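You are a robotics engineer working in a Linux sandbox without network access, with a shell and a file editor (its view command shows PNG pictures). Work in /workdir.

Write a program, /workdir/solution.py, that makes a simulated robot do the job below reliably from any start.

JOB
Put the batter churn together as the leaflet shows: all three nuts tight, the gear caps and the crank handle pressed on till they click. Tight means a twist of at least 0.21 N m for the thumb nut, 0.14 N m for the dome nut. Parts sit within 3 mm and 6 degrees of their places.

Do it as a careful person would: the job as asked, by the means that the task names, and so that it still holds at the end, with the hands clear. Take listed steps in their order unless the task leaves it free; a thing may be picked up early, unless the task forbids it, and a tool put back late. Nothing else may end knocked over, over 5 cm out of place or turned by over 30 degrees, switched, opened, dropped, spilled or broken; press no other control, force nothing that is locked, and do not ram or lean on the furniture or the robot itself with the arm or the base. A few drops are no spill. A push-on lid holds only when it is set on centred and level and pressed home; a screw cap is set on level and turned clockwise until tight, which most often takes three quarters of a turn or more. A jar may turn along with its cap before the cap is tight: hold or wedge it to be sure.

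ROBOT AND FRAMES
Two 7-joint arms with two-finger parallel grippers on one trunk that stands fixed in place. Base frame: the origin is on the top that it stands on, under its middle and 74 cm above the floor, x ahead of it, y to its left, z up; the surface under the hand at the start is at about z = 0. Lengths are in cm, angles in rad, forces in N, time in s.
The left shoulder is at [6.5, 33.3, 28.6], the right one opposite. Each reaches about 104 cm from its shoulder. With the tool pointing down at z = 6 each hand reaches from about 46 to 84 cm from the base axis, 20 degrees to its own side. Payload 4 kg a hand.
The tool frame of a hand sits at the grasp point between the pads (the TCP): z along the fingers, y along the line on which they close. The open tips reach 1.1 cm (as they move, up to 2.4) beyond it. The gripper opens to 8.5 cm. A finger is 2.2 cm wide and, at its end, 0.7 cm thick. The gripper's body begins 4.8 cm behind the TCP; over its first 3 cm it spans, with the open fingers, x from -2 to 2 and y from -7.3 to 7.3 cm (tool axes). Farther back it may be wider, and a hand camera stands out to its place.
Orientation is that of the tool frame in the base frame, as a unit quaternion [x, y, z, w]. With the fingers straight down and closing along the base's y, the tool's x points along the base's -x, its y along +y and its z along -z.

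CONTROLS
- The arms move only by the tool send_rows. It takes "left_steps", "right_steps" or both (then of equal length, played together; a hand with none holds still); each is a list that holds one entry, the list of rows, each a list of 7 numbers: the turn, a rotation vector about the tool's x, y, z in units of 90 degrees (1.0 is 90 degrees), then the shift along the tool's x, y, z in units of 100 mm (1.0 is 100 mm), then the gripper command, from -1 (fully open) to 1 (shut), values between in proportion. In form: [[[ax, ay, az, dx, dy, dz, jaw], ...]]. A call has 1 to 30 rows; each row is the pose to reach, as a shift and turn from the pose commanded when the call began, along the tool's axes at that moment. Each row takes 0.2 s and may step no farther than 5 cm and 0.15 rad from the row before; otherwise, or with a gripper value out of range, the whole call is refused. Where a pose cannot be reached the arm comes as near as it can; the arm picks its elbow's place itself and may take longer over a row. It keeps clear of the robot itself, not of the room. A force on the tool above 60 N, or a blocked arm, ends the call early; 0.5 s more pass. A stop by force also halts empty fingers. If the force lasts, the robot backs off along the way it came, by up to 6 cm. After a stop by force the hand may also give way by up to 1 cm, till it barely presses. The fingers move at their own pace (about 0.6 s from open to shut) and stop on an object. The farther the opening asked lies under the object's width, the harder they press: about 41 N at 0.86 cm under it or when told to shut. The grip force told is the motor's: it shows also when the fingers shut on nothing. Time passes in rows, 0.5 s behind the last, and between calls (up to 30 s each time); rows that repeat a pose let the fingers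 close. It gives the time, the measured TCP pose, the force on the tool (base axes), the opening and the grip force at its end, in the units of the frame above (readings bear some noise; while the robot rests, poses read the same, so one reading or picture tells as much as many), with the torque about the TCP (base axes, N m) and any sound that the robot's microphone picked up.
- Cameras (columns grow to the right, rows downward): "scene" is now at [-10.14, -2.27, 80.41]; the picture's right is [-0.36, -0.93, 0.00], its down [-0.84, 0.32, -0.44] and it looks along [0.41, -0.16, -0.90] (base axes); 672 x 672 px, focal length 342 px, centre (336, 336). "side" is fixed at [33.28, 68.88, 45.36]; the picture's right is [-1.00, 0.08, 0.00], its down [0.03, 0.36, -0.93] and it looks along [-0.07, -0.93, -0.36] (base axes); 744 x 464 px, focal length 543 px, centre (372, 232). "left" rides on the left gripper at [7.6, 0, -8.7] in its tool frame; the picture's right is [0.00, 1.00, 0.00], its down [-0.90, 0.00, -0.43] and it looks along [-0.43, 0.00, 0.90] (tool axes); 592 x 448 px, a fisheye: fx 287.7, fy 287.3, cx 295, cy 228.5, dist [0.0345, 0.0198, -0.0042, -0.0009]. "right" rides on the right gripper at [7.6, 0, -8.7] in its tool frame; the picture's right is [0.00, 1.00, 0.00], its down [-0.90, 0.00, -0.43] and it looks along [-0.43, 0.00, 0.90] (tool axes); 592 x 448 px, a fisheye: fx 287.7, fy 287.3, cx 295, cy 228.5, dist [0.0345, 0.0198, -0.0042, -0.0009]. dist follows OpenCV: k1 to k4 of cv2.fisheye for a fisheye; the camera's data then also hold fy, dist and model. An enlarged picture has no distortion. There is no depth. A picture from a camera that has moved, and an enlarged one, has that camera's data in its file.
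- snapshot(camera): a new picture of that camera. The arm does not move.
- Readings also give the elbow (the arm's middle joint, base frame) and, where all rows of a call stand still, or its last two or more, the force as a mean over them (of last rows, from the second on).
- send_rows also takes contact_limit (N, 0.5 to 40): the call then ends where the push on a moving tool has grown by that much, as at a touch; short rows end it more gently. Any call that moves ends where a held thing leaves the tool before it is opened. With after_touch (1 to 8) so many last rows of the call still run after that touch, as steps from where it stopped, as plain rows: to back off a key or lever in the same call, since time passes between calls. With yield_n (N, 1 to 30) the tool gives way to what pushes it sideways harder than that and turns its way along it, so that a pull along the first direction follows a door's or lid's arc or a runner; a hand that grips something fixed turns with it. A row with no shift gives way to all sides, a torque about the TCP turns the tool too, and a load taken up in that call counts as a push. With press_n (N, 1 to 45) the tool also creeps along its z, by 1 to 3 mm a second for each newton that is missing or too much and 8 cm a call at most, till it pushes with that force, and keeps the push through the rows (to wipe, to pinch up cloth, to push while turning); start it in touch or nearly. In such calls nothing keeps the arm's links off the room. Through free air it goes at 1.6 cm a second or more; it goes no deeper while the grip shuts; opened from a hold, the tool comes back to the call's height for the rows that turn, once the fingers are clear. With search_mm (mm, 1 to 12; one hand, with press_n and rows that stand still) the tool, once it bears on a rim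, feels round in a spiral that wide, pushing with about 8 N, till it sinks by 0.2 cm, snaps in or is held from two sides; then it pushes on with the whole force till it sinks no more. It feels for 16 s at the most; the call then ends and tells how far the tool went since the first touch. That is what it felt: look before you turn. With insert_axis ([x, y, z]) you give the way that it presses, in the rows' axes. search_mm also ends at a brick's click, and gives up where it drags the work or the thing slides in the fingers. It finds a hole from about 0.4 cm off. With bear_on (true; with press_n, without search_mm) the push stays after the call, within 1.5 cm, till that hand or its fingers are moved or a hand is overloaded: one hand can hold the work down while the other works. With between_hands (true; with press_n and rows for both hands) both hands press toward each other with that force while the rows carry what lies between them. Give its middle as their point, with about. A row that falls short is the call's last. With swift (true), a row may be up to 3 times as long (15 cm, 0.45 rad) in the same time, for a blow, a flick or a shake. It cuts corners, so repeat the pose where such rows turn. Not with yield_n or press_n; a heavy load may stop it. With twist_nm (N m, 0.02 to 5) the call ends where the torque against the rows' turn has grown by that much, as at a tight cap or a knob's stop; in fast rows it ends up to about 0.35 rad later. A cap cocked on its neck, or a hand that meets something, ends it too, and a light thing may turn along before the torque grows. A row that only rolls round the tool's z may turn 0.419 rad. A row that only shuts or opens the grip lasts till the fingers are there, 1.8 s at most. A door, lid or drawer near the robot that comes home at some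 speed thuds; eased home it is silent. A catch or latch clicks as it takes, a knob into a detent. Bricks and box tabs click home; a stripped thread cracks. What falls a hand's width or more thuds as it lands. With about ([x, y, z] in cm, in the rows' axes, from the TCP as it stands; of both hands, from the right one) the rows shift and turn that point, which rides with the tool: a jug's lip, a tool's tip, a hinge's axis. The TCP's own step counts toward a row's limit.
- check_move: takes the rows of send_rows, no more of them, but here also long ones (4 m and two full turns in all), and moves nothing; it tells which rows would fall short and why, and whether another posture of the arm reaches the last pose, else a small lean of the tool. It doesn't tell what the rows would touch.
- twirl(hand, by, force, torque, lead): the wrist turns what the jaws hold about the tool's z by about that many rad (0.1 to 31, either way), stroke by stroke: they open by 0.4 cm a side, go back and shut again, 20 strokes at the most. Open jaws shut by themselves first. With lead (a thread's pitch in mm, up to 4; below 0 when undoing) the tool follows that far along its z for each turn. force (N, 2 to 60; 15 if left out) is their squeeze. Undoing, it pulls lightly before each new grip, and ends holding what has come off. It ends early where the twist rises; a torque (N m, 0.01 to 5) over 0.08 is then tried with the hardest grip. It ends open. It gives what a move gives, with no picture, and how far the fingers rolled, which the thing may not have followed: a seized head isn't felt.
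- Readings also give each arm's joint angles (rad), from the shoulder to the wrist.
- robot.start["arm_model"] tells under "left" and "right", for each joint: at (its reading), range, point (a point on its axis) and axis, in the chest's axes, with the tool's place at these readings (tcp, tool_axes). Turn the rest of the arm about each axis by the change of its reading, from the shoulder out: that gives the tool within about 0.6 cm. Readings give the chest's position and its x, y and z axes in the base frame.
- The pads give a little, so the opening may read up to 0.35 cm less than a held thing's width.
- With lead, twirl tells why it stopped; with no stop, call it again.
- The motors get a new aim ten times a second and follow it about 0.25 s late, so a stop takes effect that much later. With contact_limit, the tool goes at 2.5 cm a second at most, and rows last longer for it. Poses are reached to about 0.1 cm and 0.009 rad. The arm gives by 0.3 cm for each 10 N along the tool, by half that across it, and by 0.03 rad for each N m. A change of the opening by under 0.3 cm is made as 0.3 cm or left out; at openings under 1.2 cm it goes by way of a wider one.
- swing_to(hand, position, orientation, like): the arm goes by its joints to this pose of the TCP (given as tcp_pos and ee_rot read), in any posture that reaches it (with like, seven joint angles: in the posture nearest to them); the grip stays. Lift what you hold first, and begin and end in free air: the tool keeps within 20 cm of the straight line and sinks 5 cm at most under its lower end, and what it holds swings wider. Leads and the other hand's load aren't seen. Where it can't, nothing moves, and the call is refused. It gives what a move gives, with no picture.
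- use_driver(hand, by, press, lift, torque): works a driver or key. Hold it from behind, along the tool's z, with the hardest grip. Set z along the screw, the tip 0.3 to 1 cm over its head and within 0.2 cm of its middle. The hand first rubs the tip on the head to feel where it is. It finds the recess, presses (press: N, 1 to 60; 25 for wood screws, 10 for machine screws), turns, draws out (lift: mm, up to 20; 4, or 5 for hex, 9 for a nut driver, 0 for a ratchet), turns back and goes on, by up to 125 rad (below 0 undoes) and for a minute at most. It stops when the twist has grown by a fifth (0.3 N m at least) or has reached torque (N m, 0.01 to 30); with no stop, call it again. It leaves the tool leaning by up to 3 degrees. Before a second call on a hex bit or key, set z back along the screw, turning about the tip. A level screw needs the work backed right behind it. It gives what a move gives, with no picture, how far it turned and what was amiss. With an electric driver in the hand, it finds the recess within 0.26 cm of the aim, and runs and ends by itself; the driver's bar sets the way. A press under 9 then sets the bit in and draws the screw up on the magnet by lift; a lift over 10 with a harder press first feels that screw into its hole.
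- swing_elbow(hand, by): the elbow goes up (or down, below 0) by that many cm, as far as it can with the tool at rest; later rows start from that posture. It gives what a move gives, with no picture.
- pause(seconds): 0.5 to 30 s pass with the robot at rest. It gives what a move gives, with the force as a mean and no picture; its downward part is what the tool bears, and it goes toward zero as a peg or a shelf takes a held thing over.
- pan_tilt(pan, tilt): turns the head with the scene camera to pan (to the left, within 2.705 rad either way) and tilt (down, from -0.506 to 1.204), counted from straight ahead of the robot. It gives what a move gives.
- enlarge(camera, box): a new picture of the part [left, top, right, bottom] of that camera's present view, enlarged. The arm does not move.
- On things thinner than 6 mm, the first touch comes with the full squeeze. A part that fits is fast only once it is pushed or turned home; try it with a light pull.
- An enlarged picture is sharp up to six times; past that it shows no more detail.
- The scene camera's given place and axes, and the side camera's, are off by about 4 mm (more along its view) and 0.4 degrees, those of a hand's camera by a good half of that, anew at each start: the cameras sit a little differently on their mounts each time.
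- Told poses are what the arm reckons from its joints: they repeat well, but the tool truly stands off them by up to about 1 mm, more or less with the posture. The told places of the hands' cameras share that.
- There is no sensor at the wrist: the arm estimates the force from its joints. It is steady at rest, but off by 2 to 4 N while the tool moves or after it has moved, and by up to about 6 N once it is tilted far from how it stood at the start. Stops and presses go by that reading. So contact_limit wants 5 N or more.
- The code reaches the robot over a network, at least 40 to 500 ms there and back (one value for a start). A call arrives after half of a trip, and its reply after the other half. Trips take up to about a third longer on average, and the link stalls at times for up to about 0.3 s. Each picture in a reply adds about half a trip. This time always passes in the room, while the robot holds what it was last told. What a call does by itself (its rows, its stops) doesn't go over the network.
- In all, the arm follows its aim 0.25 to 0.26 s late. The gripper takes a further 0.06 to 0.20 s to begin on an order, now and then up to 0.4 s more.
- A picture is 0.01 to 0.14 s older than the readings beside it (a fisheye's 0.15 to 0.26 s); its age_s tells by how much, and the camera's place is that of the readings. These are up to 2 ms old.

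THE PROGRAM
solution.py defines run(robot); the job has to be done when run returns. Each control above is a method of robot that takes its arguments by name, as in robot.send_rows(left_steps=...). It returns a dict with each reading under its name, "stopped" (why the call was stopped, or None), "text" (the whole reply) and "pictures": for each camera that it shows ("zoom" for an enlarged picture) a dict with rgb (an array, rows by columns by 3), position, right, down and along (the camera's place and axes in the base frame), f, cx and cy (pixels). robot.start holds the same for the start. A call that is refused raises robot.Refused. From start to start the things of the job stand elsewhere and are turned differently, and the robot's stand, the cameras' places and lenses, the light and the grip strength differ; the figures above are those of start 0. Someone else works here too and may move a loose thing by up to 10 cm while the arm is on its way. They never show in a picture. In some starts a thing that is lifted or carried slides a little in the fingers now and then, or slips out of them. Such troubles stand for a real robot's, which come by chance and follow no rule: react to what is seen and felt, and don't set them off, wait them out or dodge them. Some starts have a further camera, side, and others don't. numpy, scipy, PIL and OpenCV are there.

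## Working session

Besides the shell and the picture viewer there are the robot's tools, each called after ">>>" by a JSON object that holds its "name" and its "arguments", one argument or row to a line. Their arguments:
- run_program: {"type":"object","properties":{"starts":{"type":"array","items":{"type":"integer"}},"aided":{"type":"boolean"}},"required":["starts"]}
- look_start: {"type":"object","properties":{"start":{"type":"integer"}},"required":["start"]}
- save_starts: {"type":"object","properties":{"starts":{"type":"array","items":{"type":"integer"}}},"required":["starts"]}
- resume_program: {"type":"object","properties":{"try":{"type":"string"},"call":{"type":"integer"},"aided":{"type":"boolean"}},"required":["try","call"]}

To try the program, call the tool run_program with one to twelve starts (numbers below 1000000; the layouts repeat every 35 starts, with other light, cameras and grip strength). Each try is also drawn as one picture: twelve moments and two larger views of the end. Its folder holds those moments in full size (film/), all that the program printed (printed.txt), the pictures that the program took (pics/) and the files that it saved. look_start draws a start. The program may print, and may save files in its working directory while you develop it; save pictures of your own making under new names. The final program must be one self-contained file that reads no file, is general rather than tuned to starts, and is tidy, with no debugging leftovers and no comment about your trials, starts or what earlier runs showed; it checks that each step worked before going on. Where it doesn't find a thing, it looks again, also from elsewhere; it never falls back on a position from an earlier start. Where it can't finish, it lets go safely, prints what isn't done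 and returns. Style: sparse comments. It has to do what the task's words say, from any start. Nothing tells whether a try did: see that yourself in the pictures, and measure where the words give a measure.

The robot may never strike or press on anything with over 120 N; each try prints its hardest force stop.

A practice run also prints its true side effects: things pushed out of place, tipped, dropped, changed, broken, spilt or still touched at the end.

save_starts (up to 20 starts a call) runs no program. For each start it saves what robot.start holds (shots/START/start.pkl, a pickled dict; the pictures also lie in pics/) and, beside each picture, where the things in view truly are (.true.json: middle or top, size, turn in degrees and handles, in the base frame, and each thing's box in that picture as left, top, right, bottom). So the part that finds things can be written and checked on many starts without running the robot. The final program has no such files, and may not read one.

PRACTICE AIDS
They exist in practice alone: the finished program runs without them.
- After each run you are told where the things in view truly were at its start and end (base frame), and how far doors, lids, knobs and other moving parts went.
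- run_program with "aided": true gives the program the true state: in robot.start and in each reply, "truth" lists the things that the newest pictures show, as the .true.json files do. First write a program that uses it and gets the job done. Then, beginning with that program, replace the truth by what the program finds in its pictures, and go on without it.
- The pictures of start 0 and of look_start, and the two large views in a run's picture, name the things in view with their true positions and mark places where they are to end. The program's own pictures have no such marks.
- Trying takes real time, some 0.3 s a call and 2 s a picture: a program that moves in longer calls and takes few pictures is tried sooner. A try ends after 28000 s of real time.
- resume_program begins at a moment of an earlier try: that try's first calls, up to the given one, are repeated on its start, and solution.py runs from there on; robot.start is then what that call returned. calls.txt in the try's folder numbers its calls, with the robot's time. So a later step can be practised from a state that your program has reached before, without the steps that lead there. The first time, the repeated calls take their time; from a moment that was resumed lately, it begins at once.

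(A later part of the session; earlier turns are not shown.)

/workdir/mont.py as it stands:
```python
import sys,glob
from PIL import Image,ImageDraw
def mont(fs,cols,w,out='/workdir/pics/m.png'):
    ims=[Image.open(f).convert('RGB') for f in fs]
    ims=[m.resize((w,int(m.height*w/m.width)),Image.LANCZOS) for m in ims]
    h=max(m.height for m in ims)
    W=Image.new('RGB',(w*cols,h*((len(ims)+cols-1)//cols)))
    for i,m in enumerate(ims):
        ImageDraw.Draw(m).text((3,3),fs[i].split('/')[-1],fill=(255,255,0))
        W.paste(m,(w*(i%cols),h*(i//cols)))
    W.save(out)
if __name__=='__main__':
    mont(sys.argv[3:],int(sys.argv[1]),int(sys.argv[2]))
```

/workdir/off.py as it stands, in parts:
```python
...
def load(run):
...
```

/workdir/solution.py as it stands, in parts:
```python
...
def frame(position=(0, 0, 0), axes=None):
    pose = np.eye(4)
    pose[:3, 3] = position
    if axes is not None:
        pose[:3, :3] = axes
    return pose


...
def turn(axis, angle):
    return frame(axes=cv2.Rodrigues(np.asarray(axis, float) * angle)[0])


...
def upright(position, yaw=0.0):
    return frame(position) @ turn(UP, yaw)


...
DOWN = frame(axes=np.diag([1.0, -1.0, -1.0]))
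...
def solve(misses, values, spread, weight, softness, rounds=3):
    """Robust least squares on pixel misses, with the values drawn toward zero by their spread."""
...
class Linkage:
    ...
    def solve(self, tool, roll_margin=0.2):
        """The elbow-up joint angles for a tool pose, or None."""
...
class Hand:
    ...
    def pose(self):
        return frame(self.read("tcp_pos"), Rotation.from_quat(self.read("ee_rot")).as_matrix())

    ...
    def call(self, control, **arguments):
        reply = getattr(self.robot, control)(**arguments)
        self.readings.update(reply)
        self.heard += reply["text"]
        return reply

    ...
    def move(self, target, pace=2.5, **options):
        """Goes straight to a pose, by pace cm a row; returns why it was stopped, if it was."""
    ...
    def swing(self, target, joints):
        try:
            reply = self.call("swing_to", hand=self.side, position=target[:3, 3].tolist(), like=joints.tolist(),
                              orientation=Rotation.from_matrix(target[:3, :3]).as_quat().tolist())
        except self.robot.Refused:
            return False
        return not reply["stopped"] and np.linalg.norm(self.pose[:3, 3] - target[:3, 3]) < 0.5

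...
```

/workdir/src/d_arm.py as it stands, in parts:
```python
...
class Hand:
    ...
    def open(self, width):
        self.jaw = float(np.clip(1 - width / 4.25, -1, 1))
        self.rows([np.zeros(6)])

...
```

```bash
cd /workdir; ls runs; cat runs/*_start16/log.txt; python3 mont.py 4 440 $(ls runs/*_start16/pics/0[0-9][1-9]_*.png runs/*_start16/pics/0[1-9]0_*.png| sort)
```

```text
002_start0
003_start0
004_start0
005_start0
006_start16
006_start2
006_start5
006_start7
left [20. 60. 38.] [-1.1  -0.03  0.    1.66  0.    1.52  1.5 ] False 4.1 3
right [ 36. -50.  40.] [-0.73  0.12 -0.    1.47 -0.23  1.64  1.92] True 17.8 11
right [ 30. -22.  40.] [ 0.14 -0.11 -0.    1.7  -0.25  1.6   1.76] True 22.5 16
right [ 30. -22.  40.] [ 0.67 -0.24 -0.    1.8   0.21  1.45 -0.98] True 32.9 25
right [ 30. -50.  40.] [-0.62 -0.23 -0.    1.79 -0.01  1.34  0.02] True 38.8 30
right [ 20. -60.  38.] [-1.1  -0.03 -0.    1.66 -0.    1.52  1.5 ] True 45.5 34
left [30. 42. 40.] [-0.3  -0.32  0.    1.85  0.05  1.37 -0.2 ] False 47.7 36
left [32. 14. 40.] [ 0.85 -0.07  0.    1.66  0.23  1.45 -1.17] False 50.5 38
left [32. 14. 40.] [ 0.39 -0.01  0.    1.61 -0.25  1.53  1.52] False 52.0 39
left [34. 42. 40.] [-0.56 -0.    0.    1.59 -0.23  1.64  1.95] False 53.4 40ls: cannot access 'runs/*_start16/pics/0[1-9]0_*.png': No such file or directory
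```

View /workdir/pics/m.png

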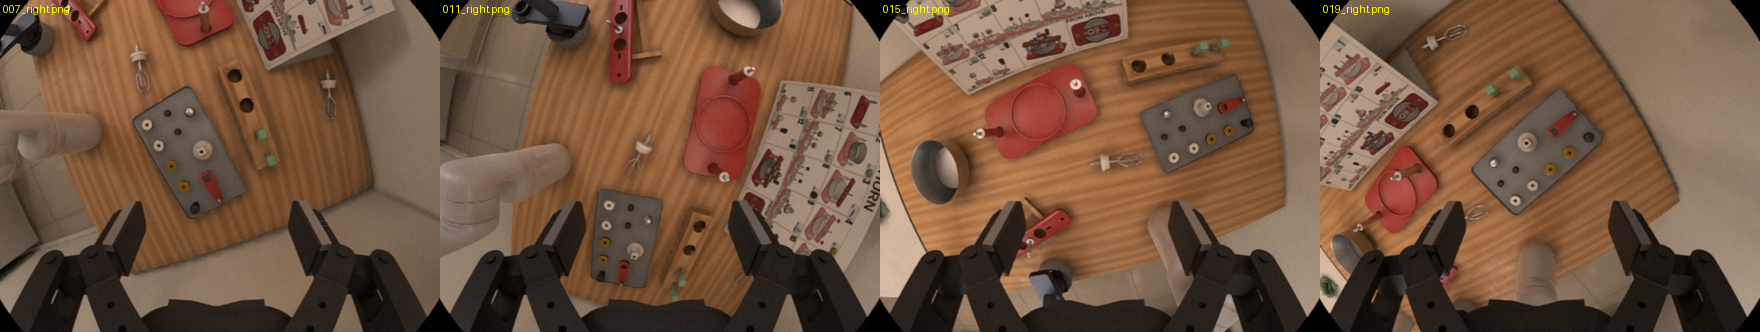

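```bash
cd /workdir; cat runs/006_start7/calls.txt | head -8; cat runs/006_start7/log.txt | head -3; cat runs/006_start5/log.txt | grep -n False;  cat runs/006_start16/calls.txt | head -4; python3 mont.py 4 440 runs/006_start7/film/0[136]* runs/006_start16/film/0[16]* shots/4/pics/000_side.png shots/16/pics/000_left.png shots/7/pics/000_left.png; python3 -c "
import pickle
for s in (3,4,5,7,16):
    d=pickle.load(open(f'shots/{s}/start.pkl','rb')); print(s,d['left_elbow'],d['left_joint angles'],d['right_elbow'])"
```

```text
1 1.4 s send_rows
2 2.6 s send_rows
3 3.9 s swing_to
4 11.4 s swing_to
5 17.5 s swing_to
6 18.6 s pause
7 18.6 s snapshot
8 27.3 s swing_to
left [20. 60. 38.] [-1.1  -0.03  0.    1.66  0.    1.52  1.5 ] False 3.9 3
right [ 36. -50.  40.] [-0.73  0.12 -0.    1.47 -0.23  1.65  1.92] False 11.4 8
right [ 30. -22.  40.] [ 0.14 -0.11 -0.    1.7  -0.25  1.6   1.76] True 17.5 12
1:left [20. 60. 38.] [-1.1  -0.03  0.    1.66  0.    1.52  1.5 ] False 4.5 3
7:left [30. 42. 40.] [-0.3  -0.32  0.    1.85  0.05  1.37 -0.21] False 44.5 35
8:left [32. 14. 40.] [ 0.85 -0.07  0.    1.66  0.23  1.45 -1.17] False 47.4 37
9:left [32. 14. 40.] [ 0.39 -0.01  0.    1.61 -0.25  1.53  1.52] False 48.7 38
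10:left [34. 42. 40.] [-0.55 -0.    0.    1.59 -0.23  1.64  1.95] False 50.1 39
1 1.5 s send_rows
2 2.6 s send_rows
3 4.1 s swing_to
4 17.8 s swing_to
3 [30.5, 18.0, 59.3] [0.567, 0.754, -0.171, 0.834, 0.117, 1.56, 2.449] [19.51, -38.09, 68.12]
4 [31.91, 29.1, 61.5] [0.175, 0.681, -0.679, 1.101, 0.407, 1.485, 2.368] [11.31, -43.21, 69.13]
5 [31.09, 20.29, 59.91] [0.487, 0.737, -0.3, 0.887, 0.201, 1.541, 2.423] [11.89, -56.7, 62.9]
7 [30.4, 22.5, 61.2] [0.429, 0.688, -0.309, 0.981, 0.194, 1.499, 2.457] [3.4, -16.8, 67.4]
16 [31.91, 17.71, 57.98] [0.552, 0.803, -0.312, 0.761, 0.223, 1.6, 2.375] [10.7, -33.79, 70.4]
```

View /workdir/pics/m.png

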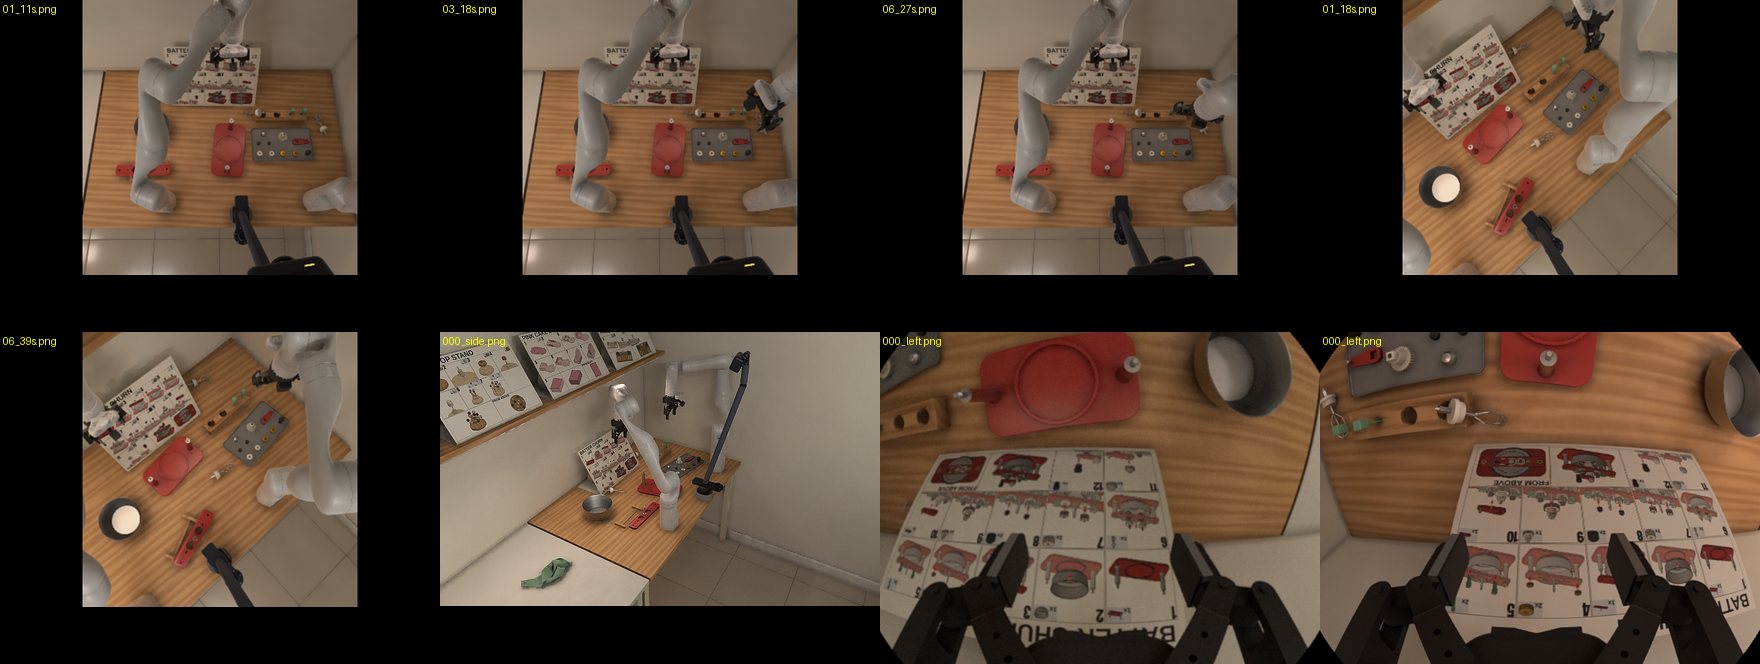

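```bash
cd /workdir; cat > src/z_debug.py <<'E'

# ======== development harness (not part of the final file)
import pickle, time, traceback, sys
_L = open('log.txt', 'w'); _T0 = time.time()
np.set_printoptions(precision=2, suppress=True, linewidth=200)
def dbg(*a): print(*a, file=_L, flush=True)
class _Spy:
    def __init__(s, robot): s.r = robot; s.start = robot.start; s.Refused = robot.Refused; s.n = 0; s.pics = 0
    def __getattr__(s, name):
        def f(**k):
            side = k.get('hand') or k.get('camera') or ('left' if 'left_steps' in k else 'right' if 'right_steps' in k else '')
            opt = {a: b for a, b in k.items() if a not in ('left_steps', 'right_steps', 'hand', 'camera', 'orientation', 'like', 'position', 'box')}
            try: r = getattr(s.r, name)(**k)
            except s.r.Refused as e:
                dbg('   REFUSED', name, side, k.get('position'), e); raise
            s.n += 1
            extra = [l for l in r['text'].split('\n') if not l.startswith(('time_s', 'left_', 'right_', 'chest', 'head', 'left joints', 'right joints', 'truth'))]
            if name in ('enlarge', 'snapshot'): s.pics += 1; return r
            if name == 'pause' and not extra: return r
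            h = side or 'left'; st = k.get(h + '_steps')
            dbg(f"   #{s.n} t{r.get('time_s', 0):.0f} {h[0]} {name[:5]}", f"{len(st[0])}r j{st[0][-1][6]:.2f}" if st else '', opt or '', r.get(h + '_tcp_pos'), 'F', r.get(h + '_force'), 'w', r.get(h + '_grip_width'), r.get(h + '_gripper_force'),
                ('STOP ' + str(r['stopped'])) if r['stopped'] else '', ' | '.join(e for e in extra if e != r['stopped']))
            return r
        return f
_run = run
def run(robot):
    spy = _Spy(robot)
    try: _run(spy)
    except Exception:
        dbg(traceback.format_exc()); print(traceback.format_exc()[-600:])
    dbg('real', round(time.time() - _T0), 'cpu', round(time.process_time()), 'calls', spy.n, 'pics', spy.pics)
E
cat > src/x_survey.py <<'E'
def run(robot):
    rd=dict(robot.start); H={s:Hand(robot,s,rd) for s in('left','right')}; out=[]
    def go(h,T):
        q=h.linkage.solve(T)
        ok=q is not None and h.swing(T,q); dbg(h.side,T[:3,3].round(),None if q is None else q.round(2),ok); return ok
    def shot(h):
        h.call('pause',seconds=.5); p=robot.snapshot(camera=h.side)['pictures'][h.side]
        out.append((h.side,p,h.pose,{k:H[k].joints for k in H}))
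    for h in H.values():
        p=h.pose[:3,3]; h.move(frame((min(p[0],38)-p[0],0,max(p[2],36)-p[2]))@h.pose)
    go(H['left'],upright((30,42,38),-1.2)@DOWN)
    for side,s in(('right',-1),('left',1)):
        h=H[side]
        for (x,y),yaw in [((34,30),-1.9),((32,30),-0.8),((30,30),0.3),((30,34),1.3)] if s<0 else [((32,36),-1.3),((32,30),0.3),((32,10),0.0),((32,14),-1.9)]:
            T=upright((x,s*y,38),s*yaw)@DOWN@turn(Y,0.2)
            if go(h,T): shot(h)
    pickle.dump(out,open('survey.pkl','wb'))
E
cat src/a_*.py src/b_*.py src/c_*.py src/d_*.py src/x_survey.py src/z_debug.py > solution.py
```

```text
(no output)
```

>>> {"name": "run_program", "arguments": {
  "starts": [3,7,8,11,16,19]
}}

```text
start 3: the program ran to its end; ended at 64 s after 27 calls; force stops 0; side effects: none; picture: runs/007_start3/film.png
truly, at the start (base frame, cm): churn foot middle [35.7, -18.8, 6.3], turned -122.0 degrees; steel mixing bowl middle [46.2, 13.1, 3.8], turned 100.0 degrees; churn bridge middle [17.4, 13.5, 4.1], turned -50.0 degrees; wire beater middle [46.4, -40.8, 6.6], turned -90.0 degrees; bowl wiper middle [46.4, -54.0, 5.3], turned -90.0 degrees; small gear middle [21.9, -45.8, 1.3], turned -74.0 degrees; wire beater middle [60.0, -56.1, 1.6], turned 175.0 degrees; bowl wiper middle [46.4, -59.5, 5.3], turned -90.0 degrees; small gear middle [23.4, -51.2, 1.3], turned -74.0 degrees; large gear middle [33.0, -54.7, 2.7], turned -74.0 degrees; crank arm middle [33.2, -63.8, 1.7], turned -74.0 degrees; gear cap middle [27.0, -44.4, 1.1], turned -74.0 degrees; thumb nut middle [25.0, -56.6, 1.0], turned -74.0 degrees; gear cap middle [28.4, -49.2, 1.1], turned -74.0 degrees; thumb nut middle [26.5, -62.2, 1.0], turned -74.0 degrees; crank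 handle middle [28.1, -67.6, 2.2], turned -74.0 degrees
truly, at the end (base frame, cm): churn foot middle [35.7, -18.8, 6.3], turned -122.0 degrees; steel mixing bowl middle [46.2, 13.1, 3.8], turned 100.0 degrees; churn bridge middle [17.4, 13.5, 4.1], turned -50.0 degrees; wire beater middle [46.4, -40.8, 6.6], turned -90.0 degrees; bowl wiper middle [46.4, -54.0, 5.3], turned -90.0 degrees; small gear middle [21.9, -45.8, 1.3], turned -74.0 degrees; wire beater middle [60.0, -56.1, 1.6], turned 175.0 degrees; bowl wiper middle [46.4, -59.5, 5.3], turned -90.0 degrees; small gear middle [23.4, -51.2, 1.3], turned -74.0 degrees; large gear middle [33.0, -54.7, 2.7], turned -74.0 degrees; crank arm middle [33.2, -63.8, 1.7], turned -74.0 degrees; gear cap middle [27.0, -44.4, 1.1], turned -74.0 degrees; thumb nut middle [25.0, -56.6, 1.0], turned -74.0 degrees; gear cap middle [28.4, -49.2, 1.1], turned -74.0 degrees; thumb nut middle [26.5, -62.2, 1.0], turned -74.0 degrees; crank handle middle [28.1, -67.6, 2.2], turned -74.0 degrees

start 7: the program ran to its end; ended at 60 s after 27 calls; force stops 0; side effects: none; picture: runs/007_start7/film.png
truly, at the start (base frame, cm): churn foot middle [30.0, 4.5, 6.3], turned -6.0 degrees; steel mixing bowl middle [39.6, 40.1, 3.8], turned -114.0 degrees; churn bridge middle [20.1, 43.8, 5.3], turned 91.0 degrees; wire beater middle [47.5, -7.8, 4.2], turned -167.0 degrees; bowl wiper middle [46.4, -25.6, 5.3], turned -90.0 degrees; small gear middle [27.6, -10.0, 1.3], turned -90.0 degrees; wire beater middle [42.4, -40.9, 1.6], turned -79.0 degrees; bowl wiper middle [46.4, -31.1, 5.3], turned -90.0 degrees; small gear middle [27.6, -15.6, 1.3], turned -90.0 degrees; large gear middle [35.9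, -21.5, 2.7], turned -90.0 degrees; crank arm middle [33.6, -30.4, 1.7], turned -90.0 degrees; gear cap middle [32.9, -10.0, 1.1], turned -90.0 degrees; thumb nut middle [27.6, -21.2, 1.0], turned -90.0 degrees; gear cap middle [32.9, -15.0, 1.1], turned -90.0 degrees; thumb nut middle [27.6, -27.0, 1.0], turned -90.0 degrees; crank handle middle [27.6, -32.6, 2.2], turned -90.0 degrees
truly, at the end (base frame, cm): churn foot middle [30.0, 4.5, 6.3], turned -6.0 degrees; steel mixing bowl middle [39.6, 40.1, 3.8], turned -114.0 degrees; churn bridge middle [20.1, 43.8, 5.3], turned 91.0 degrees; wire beater middle [47.5, -7.8, 4.2], turned -167.0 degrees; bowl wiper middle [46.4, -25.6, 5.3], turned -90.0 degrees; small gear middle [27.6, -10.0, 1.3], turned -90.0 degrees; wire beater middle [42.4, -40.9, 1.6], turned -79.0 degrees; bowl wiper middle [46.4, -31.1, 5.3], turned -90.0 degrees; small gear middle [27.6, -15.6, 1.3], turned -90.0 degrees; large gear middle [35.9, -21.5, 2.7], turned -90.0 degrees; crank arm middle [33.6, -30.4, 1.7], turned -90.0 degrees; gear cap middle [32.9, -10.0, 1.1], turned -90.0 degrees; thumb nut middle [27.6, -21.2, 1.0], turned -90.0 degrees; gear cap middle [32.9, -15.0, 1.1], turned -90.0 degrees; thumb nut middle [27.6, -27.0, 1.0], turned -90.0 degrees; crank handle middle [27.6, -32.6, 2.2], turned -90.0 degrees

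start 8: the program ran to its end; ended at 63 s after 27 calls; force stops 0; side effects: none; picture: runs/007_start8/film.png
truly, at the start (base frame, cm): churn foot middle [27.1, 14.3, 6.3], turned -96.0 degrees; steel mixing bowl middle [41.3, 45.6, 3.8], turned 86.0 degrees; churn bridge middle [16.9, 53.7, 5.3], turned -79.0 degrees; wire beater middle [41.4, -39.3, 1.6], turned -134.0 degrees; bowl wiper middle [41.9, -18.6, 5.3], turned -87.0 degrees; small gear middle [22.6, -5.0, 1.3], turned -90.0 degrees; wire beater middle [55.1, -19.4, 1.6], turned -10.0 degrees; bowl wiper middle [42.2, -24.1, 5.3], turned -87.0 degrees; small gear middle [22.6, -10.6, 1.3], turned -90.0 degrees; large gear middle [30.9, -16.5, 2.7], turned -90.0 degrees; crank arm middle [28.6, -25.4, 1.7], turned -90.0 degrees; gear cap middle [27.9, -5.0, 1.1], turned -90.0 degrees; thumb nut middle [22.6, -16.2, 1.0], turned -90.0 degrees; gear cap middle [27.9, -10.0, 1.1], turned -90.0 degrees; thumb nut middle [22.6, -22.0, 1.0], turned -90.0 degrees; crank handle middle [22.6, -27.6, 2.2], turned -90.0 degrees
truly, at the end (base frame, cm): churn foot middle [27.1, 14.3, 6.3], turned -96.0 degrees; steel mixing bowl middle [41.3, 45.6, 3.8], turned 86.0 degrees; churn bridge middle [16.9, 53.7, 5.3], turned -79.0 degrees; wire beater middle [41.4, -39.3, 1.6], turned -134.0 degrees; bowl wiper middle [41.9, -18.6, 5.3], turned -87.0 degrees; small gear middle [22.6, -5.0, 1.3], turned -90.0 degrees; wire beater middle [55.1, -19.4, 1.6], turned -10.0 degrees; bowl wiper middle [42.2, -24.1, 5.3], turned -87.0 degrees; small gear middle [22.6, -10.6, 1.3], turned -90.0 degrees; large gear middle [30.9, -16.5, 2.7], turned -90.0 degrees; crank arm middle [28.6,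 -25.4, 1.7], turned -90.0 degrees; gear cap middle [27.9, -5.0, 1.1], turned -90.0 degrees; thumb nut middle [22.6, -16.2, 1.0], turned -90.0 degrees; gear cap middle [27.9, -10.0, 1.1], turned -90.0 degrees; thumb nut middle [22.6, -22.0, 1.0], turned -90.0 degrees; crank handle middle [22.6, -27.6, 2.2], turned -90.0 degrees

start 11: the program ran to its end; ended at 57 s after 23 calls; force stops 0; side effects: none; picture: runs/007_start11/film.png
truly, at the start (base frame, cm): churn foot middle [25.2, 15.5, 6.3], turned -94.0 degrees; steel mixing bowl middle [34.5, 52.9, 3.8], turned -116.0 degrees; churn bridge middle [16.1, 46.3, 5.3], turned -86.0 degrees; wire beater middle [51.0, -22.9, 1.6], turned 149.0 degrees; bowl wiper middle [40.3, -14.0, 5.3], turned -83.0 degrees; small gear middle [18.9, -4.4, 1.3], turned -86.0 degrees; wire beater middle [27.8, -39.7, 1.6], turned 118.0 degrees; bowl wiper middle [41.0, -19.5, 5.3], turned -83.0 degrees; small gear middle [19.2, -10.0, 1.3], turned -86.0 degrees; large gear middle [27.9, -15.4, 2.7], turned -86.0 degrees; crank arm middle [26.2, -24.4, 1.7], turned -86.0 degrees; gear cap middle [24.2, -4.1, 1.1], turned -86.0 degrees; thumb nut middle [19.6, -15.6, 1.0], turned -86.0 degrees; gear cap middle [24.5, -9.1, 1.1], turned -86.0 degrees; thumb nut middle [20.0, -21.4, 1.0], turned -86.0 degrees; crank handle middle [20.3, -27.0, 2.2], turned -86.0 degrees
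truly, at the end (base frame, cm): churn foot middle [25.2, 15.5, 6.3], turned -94.0 degrees; steel mixing bowl middle [34.5, 52.9, 3.8], turned -116.0 degrees; churn bridge middle [16.1, 46.3, 5.3], turned -86.0 degrees; wire beater middle [51.0, -22.9, 1.6], turned 149.0 degrees; bowl wiper middle [40.3, -14.0, 5.3], turned -83.0 degrees; small gear middle [18.9, -4.4, 1.3], turned -86.0 degrees; wire beater middle [27.8, -39.7, 1.6], turned 118.0 degrees; bowl wiper middle [41.0, -19.5, 5.3], turned -83.0 degrees; small gear middle [19.2, -10.0, 1.3], turned -86.0 degrees; large gear middle [27.9, -15.4, 2.7], turned -86.0 degrees; crank arm middle [26.2, -24.4, 1.7], turned -86.0 degrees; gear cap middle [24.2, -4.1, 1.1], turned -86.0 degrees; thumb nut middle [19.6, -15.6, 1.0], turned -86.0 degrees; gear cap middle [24.5, -9.1, 1.1], turned -86.0 degrees; thumb nut middle [20.0, -21.4, 1.0], turned -86.0 degrees; crank handle middle [20.3, -27.0, 2.2], turned -86.0 degrees

start 16: the program ran to its end; ended at 65 s after 27 calls; force stops 0; side effects: none; picture: runs/007_start16/film.png
truly, at the start (base frame, cm): churn foot middle [42.6, -11.4, 6.3], turned -84.0 degrees; steel mixing bowl middle [38.0, 18.2, 3.8], turned 31.0 degrees; churn bridge middle [12.4, 1.4, 4.7], turned 108.0 degrees; wire beater middle [26.2, -25.4, 1.8], turned 169.0 degrees; bowl wiper middle [45.3, -49.7, 5.3], turned -90.0 degrees; small gear middle [23.0, -38.7, 1.3], turned -83.0 degrees; wire beater middle [66.1, -47.0, 1.6], turned 171.0 degrees; bowl wiper middle [45.4, -55.2, 5.3], turned -90.0 degrees; small gear middle [23.7, -44.2, 1.3], turned -83.0 degrees; large gear middle [32.7, -49.0, 2.7], turned -83.0 degrees; crank arm middle [31.5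, -58.1, 1.7], turned -83.0 degrees; gear cap middle [28.2, -38.0, 1.1], turned -83.0 degrees; thumb nut middle [24.4, -49.8, 1.0], turned -83.0 degrees; gear cap middle [28.9, -42.9, 1.1], turned -83.0 degrees; thumb nut middle [25.1, -55.5, 1.0], turned -83.0 degrees; crank handle middle [25.9, -61.1, 2.2], turned -83.0 degrees
truly, at the end (base frame, cm): churn foot middle [42.6, -11.4, 6.3], turned -84.0 degrees; steel mixing bowl middle [38.0, 18.2, 3.8], turned 31.0 degrees; churn bridge middle [12.4, 1.4, 4.7], turned 108.0 degrees; wire beater middle [26.2, -25.4, 1.8], turned 169.0 degrees; bowl wiper middle [45.3, -49.7, 5.3], turned -90.0 degrees; small gear middle [23.0, -38.7, 1.3], turned -83.0 degrees; wire beater middle [66.1, -47.0, 1.6], turned 171.0 degrees; bowl wiper middle [45.4, -55.2, 5.3], turned -90.0 degrees; small gear middle [23.7, -44.2, 1.3], turned -83.0 degrees; large gear middle [32.7, -49.0, 2.7], turned -83.0 degrees; crank arm middle [31.5, -58.1, 1.7], turned -83.0 degrees; gear cap middle [28.2, -38.0, 1.1], turned -83.0 degrees; thumb nut middle [24.4, -49.8, 1.0], turned -83.0 degrees; gear cap middle [28.9, -42.9, 1.1], turned -83.0 degrees; thumb nut middle [25.1, -55.5, 1.0], turned -83.0 degrees; crank handle middle [25.9, -61.1, 2.2], turned -83.0 degrees

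start 19: the program ran to its end; ended at 65 s after 27 calls; force stops 0; side effects: none; picture: runs/007_start19/film.png
truly, at the start (base frame, cm): churn foot middle [23.6, -17.8, 6.3], turned 173.0 degrees; steel mixing bowl middle [33.7, 6.9, 3.8], turned -103.0 degrees; churn bridge middle [12.2, 12.2, 4.6], turned -107.0 degrees; wire beater middle [49.3, -70.1, 1.6], turned -41.0 degrees; bowl wiper middle [46.4, -54.0, 5.3], turned -90.0 degrees; small gear middle [26.3, -42.6, 1.3], turned -107.0 degrees; wire beater middle [58.3, -54.1, 1.6], turned 42.0 degrees; bowl wiper middle [46.4, -59.5, 5.3], turned -90.0 degrees; small gear middle [24.7, -47.9, 1.3], turned -107.0 degrees; large gear middle [30.8, -56.0, 2.7], turned -107.0 degrees; crank arm middle [26.0, -63.8, 1.7], turned -107.0 degrees; gear cap middle [31.4, -44.2, 1.1], turned -107.0 degrees; thumb nut middle [23.0, -53.3, 1.0], turned -107.0 degrees; gear cap middle [29.9, -48.9, 1.1], turned -107.0 degrees; thumb nut middle [21.3, -58.8, 1.0], turned -107.0 degrees; crank handle middle [19.6, -64.2, 2.2], turned -107.0 degrees
truly, at the end (base frame, cm): churn foot middle [23.6, -17.8, 6.3], turned 173.0 degrees; steel mixing bowl middle [33.7, 6.9, 3.8], turned -103.0 degrees; churn bridge middle [12.2, 12.2, 4.6], turned -107.0 degrees; wire beater middle [49.3, -70.1, 1.6], turned -41.0 degrees; bowl wiper middle [46.4, -54.0, 5.3], turned -90.0 degrees; small gear middle [26.3, -42.6, 1.3], turned -107.0 degrees; wire beater middle [58.3, -54.1, 1.6], turned 42.0 degrees; bowl wiper middle [46.4, -59.5, 5.3], turned -90.0 degrees; small gear middle [24.7, -47.9, 1.3], turned -107.0 degrees; large gear middle [30.8, -56.0, 2.7], turned -107.0 degrees; crank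 arm middle [26.0, -63.8, 1.7], turned -107.0 degrees; gear cap middle [31.4, -44.2, 1.1], turned -107.0 degrees; thumb nut middle [23.0, -53.3, 1.0], turned -107.0 degrees; gear cap middle [29.9, -48.9, 1.1], turned -107.0 degrees; thumb nut middle [21.3, -58.8, 1.0], turned -107.0 degrees; crank handle middle [19.6, -64.2, 2.2], turned -107.0 degrees
```

```bash
cd /workdir; grep -h "STOP\|REFUS\|False\|real" runs/007*/log.txt | cut -c1-250
```

```text
   #1 t2 l send_ 8r j-1.00  [43.24, -2.43, 33.34] F [0.1, 1.0, 0.4] w 8.51 0.1 STOP stopped in row 7 (left hand): the arm was blocked; the commanded pose is now the measured one the left forearm leant on something, up to 19 N | stops so far: 1
   #3 t4 l swing   [43.74, -0.4, 33.22] F [-0.2, -0.8, -0.8] w 8.51 0.0 STOP stopped (left hand): the arm was blocked; the commanded pose is now the measured one the left forearm leant on something, up to 25 N | stops so far: 2
left [30. 42. 38.] [-0.36 -0.14  0.    1.75  0.    1.53  1.56] False
   #16 t36 l swing   [43.97, 2.9, 33.1] F [-0.7, 2.0, -0.9] w 8.51 0.0 STOP stopped (left hand): the arm was blocked; the commanded pose is now the measured one the left forearm leant on something, up to 34 N | stops so far: 3
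left [32. 36. 38.] [-0.35 -0.13  0.    1.76 -0.2   1.53  1.66] False
   #17 t38 l swing   [43.13, 6.87, 33.28] F [-0.8, 2.4, -1.3] w 8.51 0.1 STOP stopped (left hand): the arm was blocked (forearm on something outside); the commanded pose is now the measured one the left forearm leant on something, up to 61 N | hardes
left [32. 30. 38.] [ 0.23 -0.26  0.    1.86  0.1   1.37 -0.55] False
real 44 cpu 1 calls 23 pics 6
real 47 cpu 1 calls 27 pics 8
real 48 cpu 1 calls 27 pics 8
real 48 cpu 1 calls 27 pics 8
real 47 cpu 1 calls 27 pics 8
real 49 cpu 1 calls 27 pics 8
```

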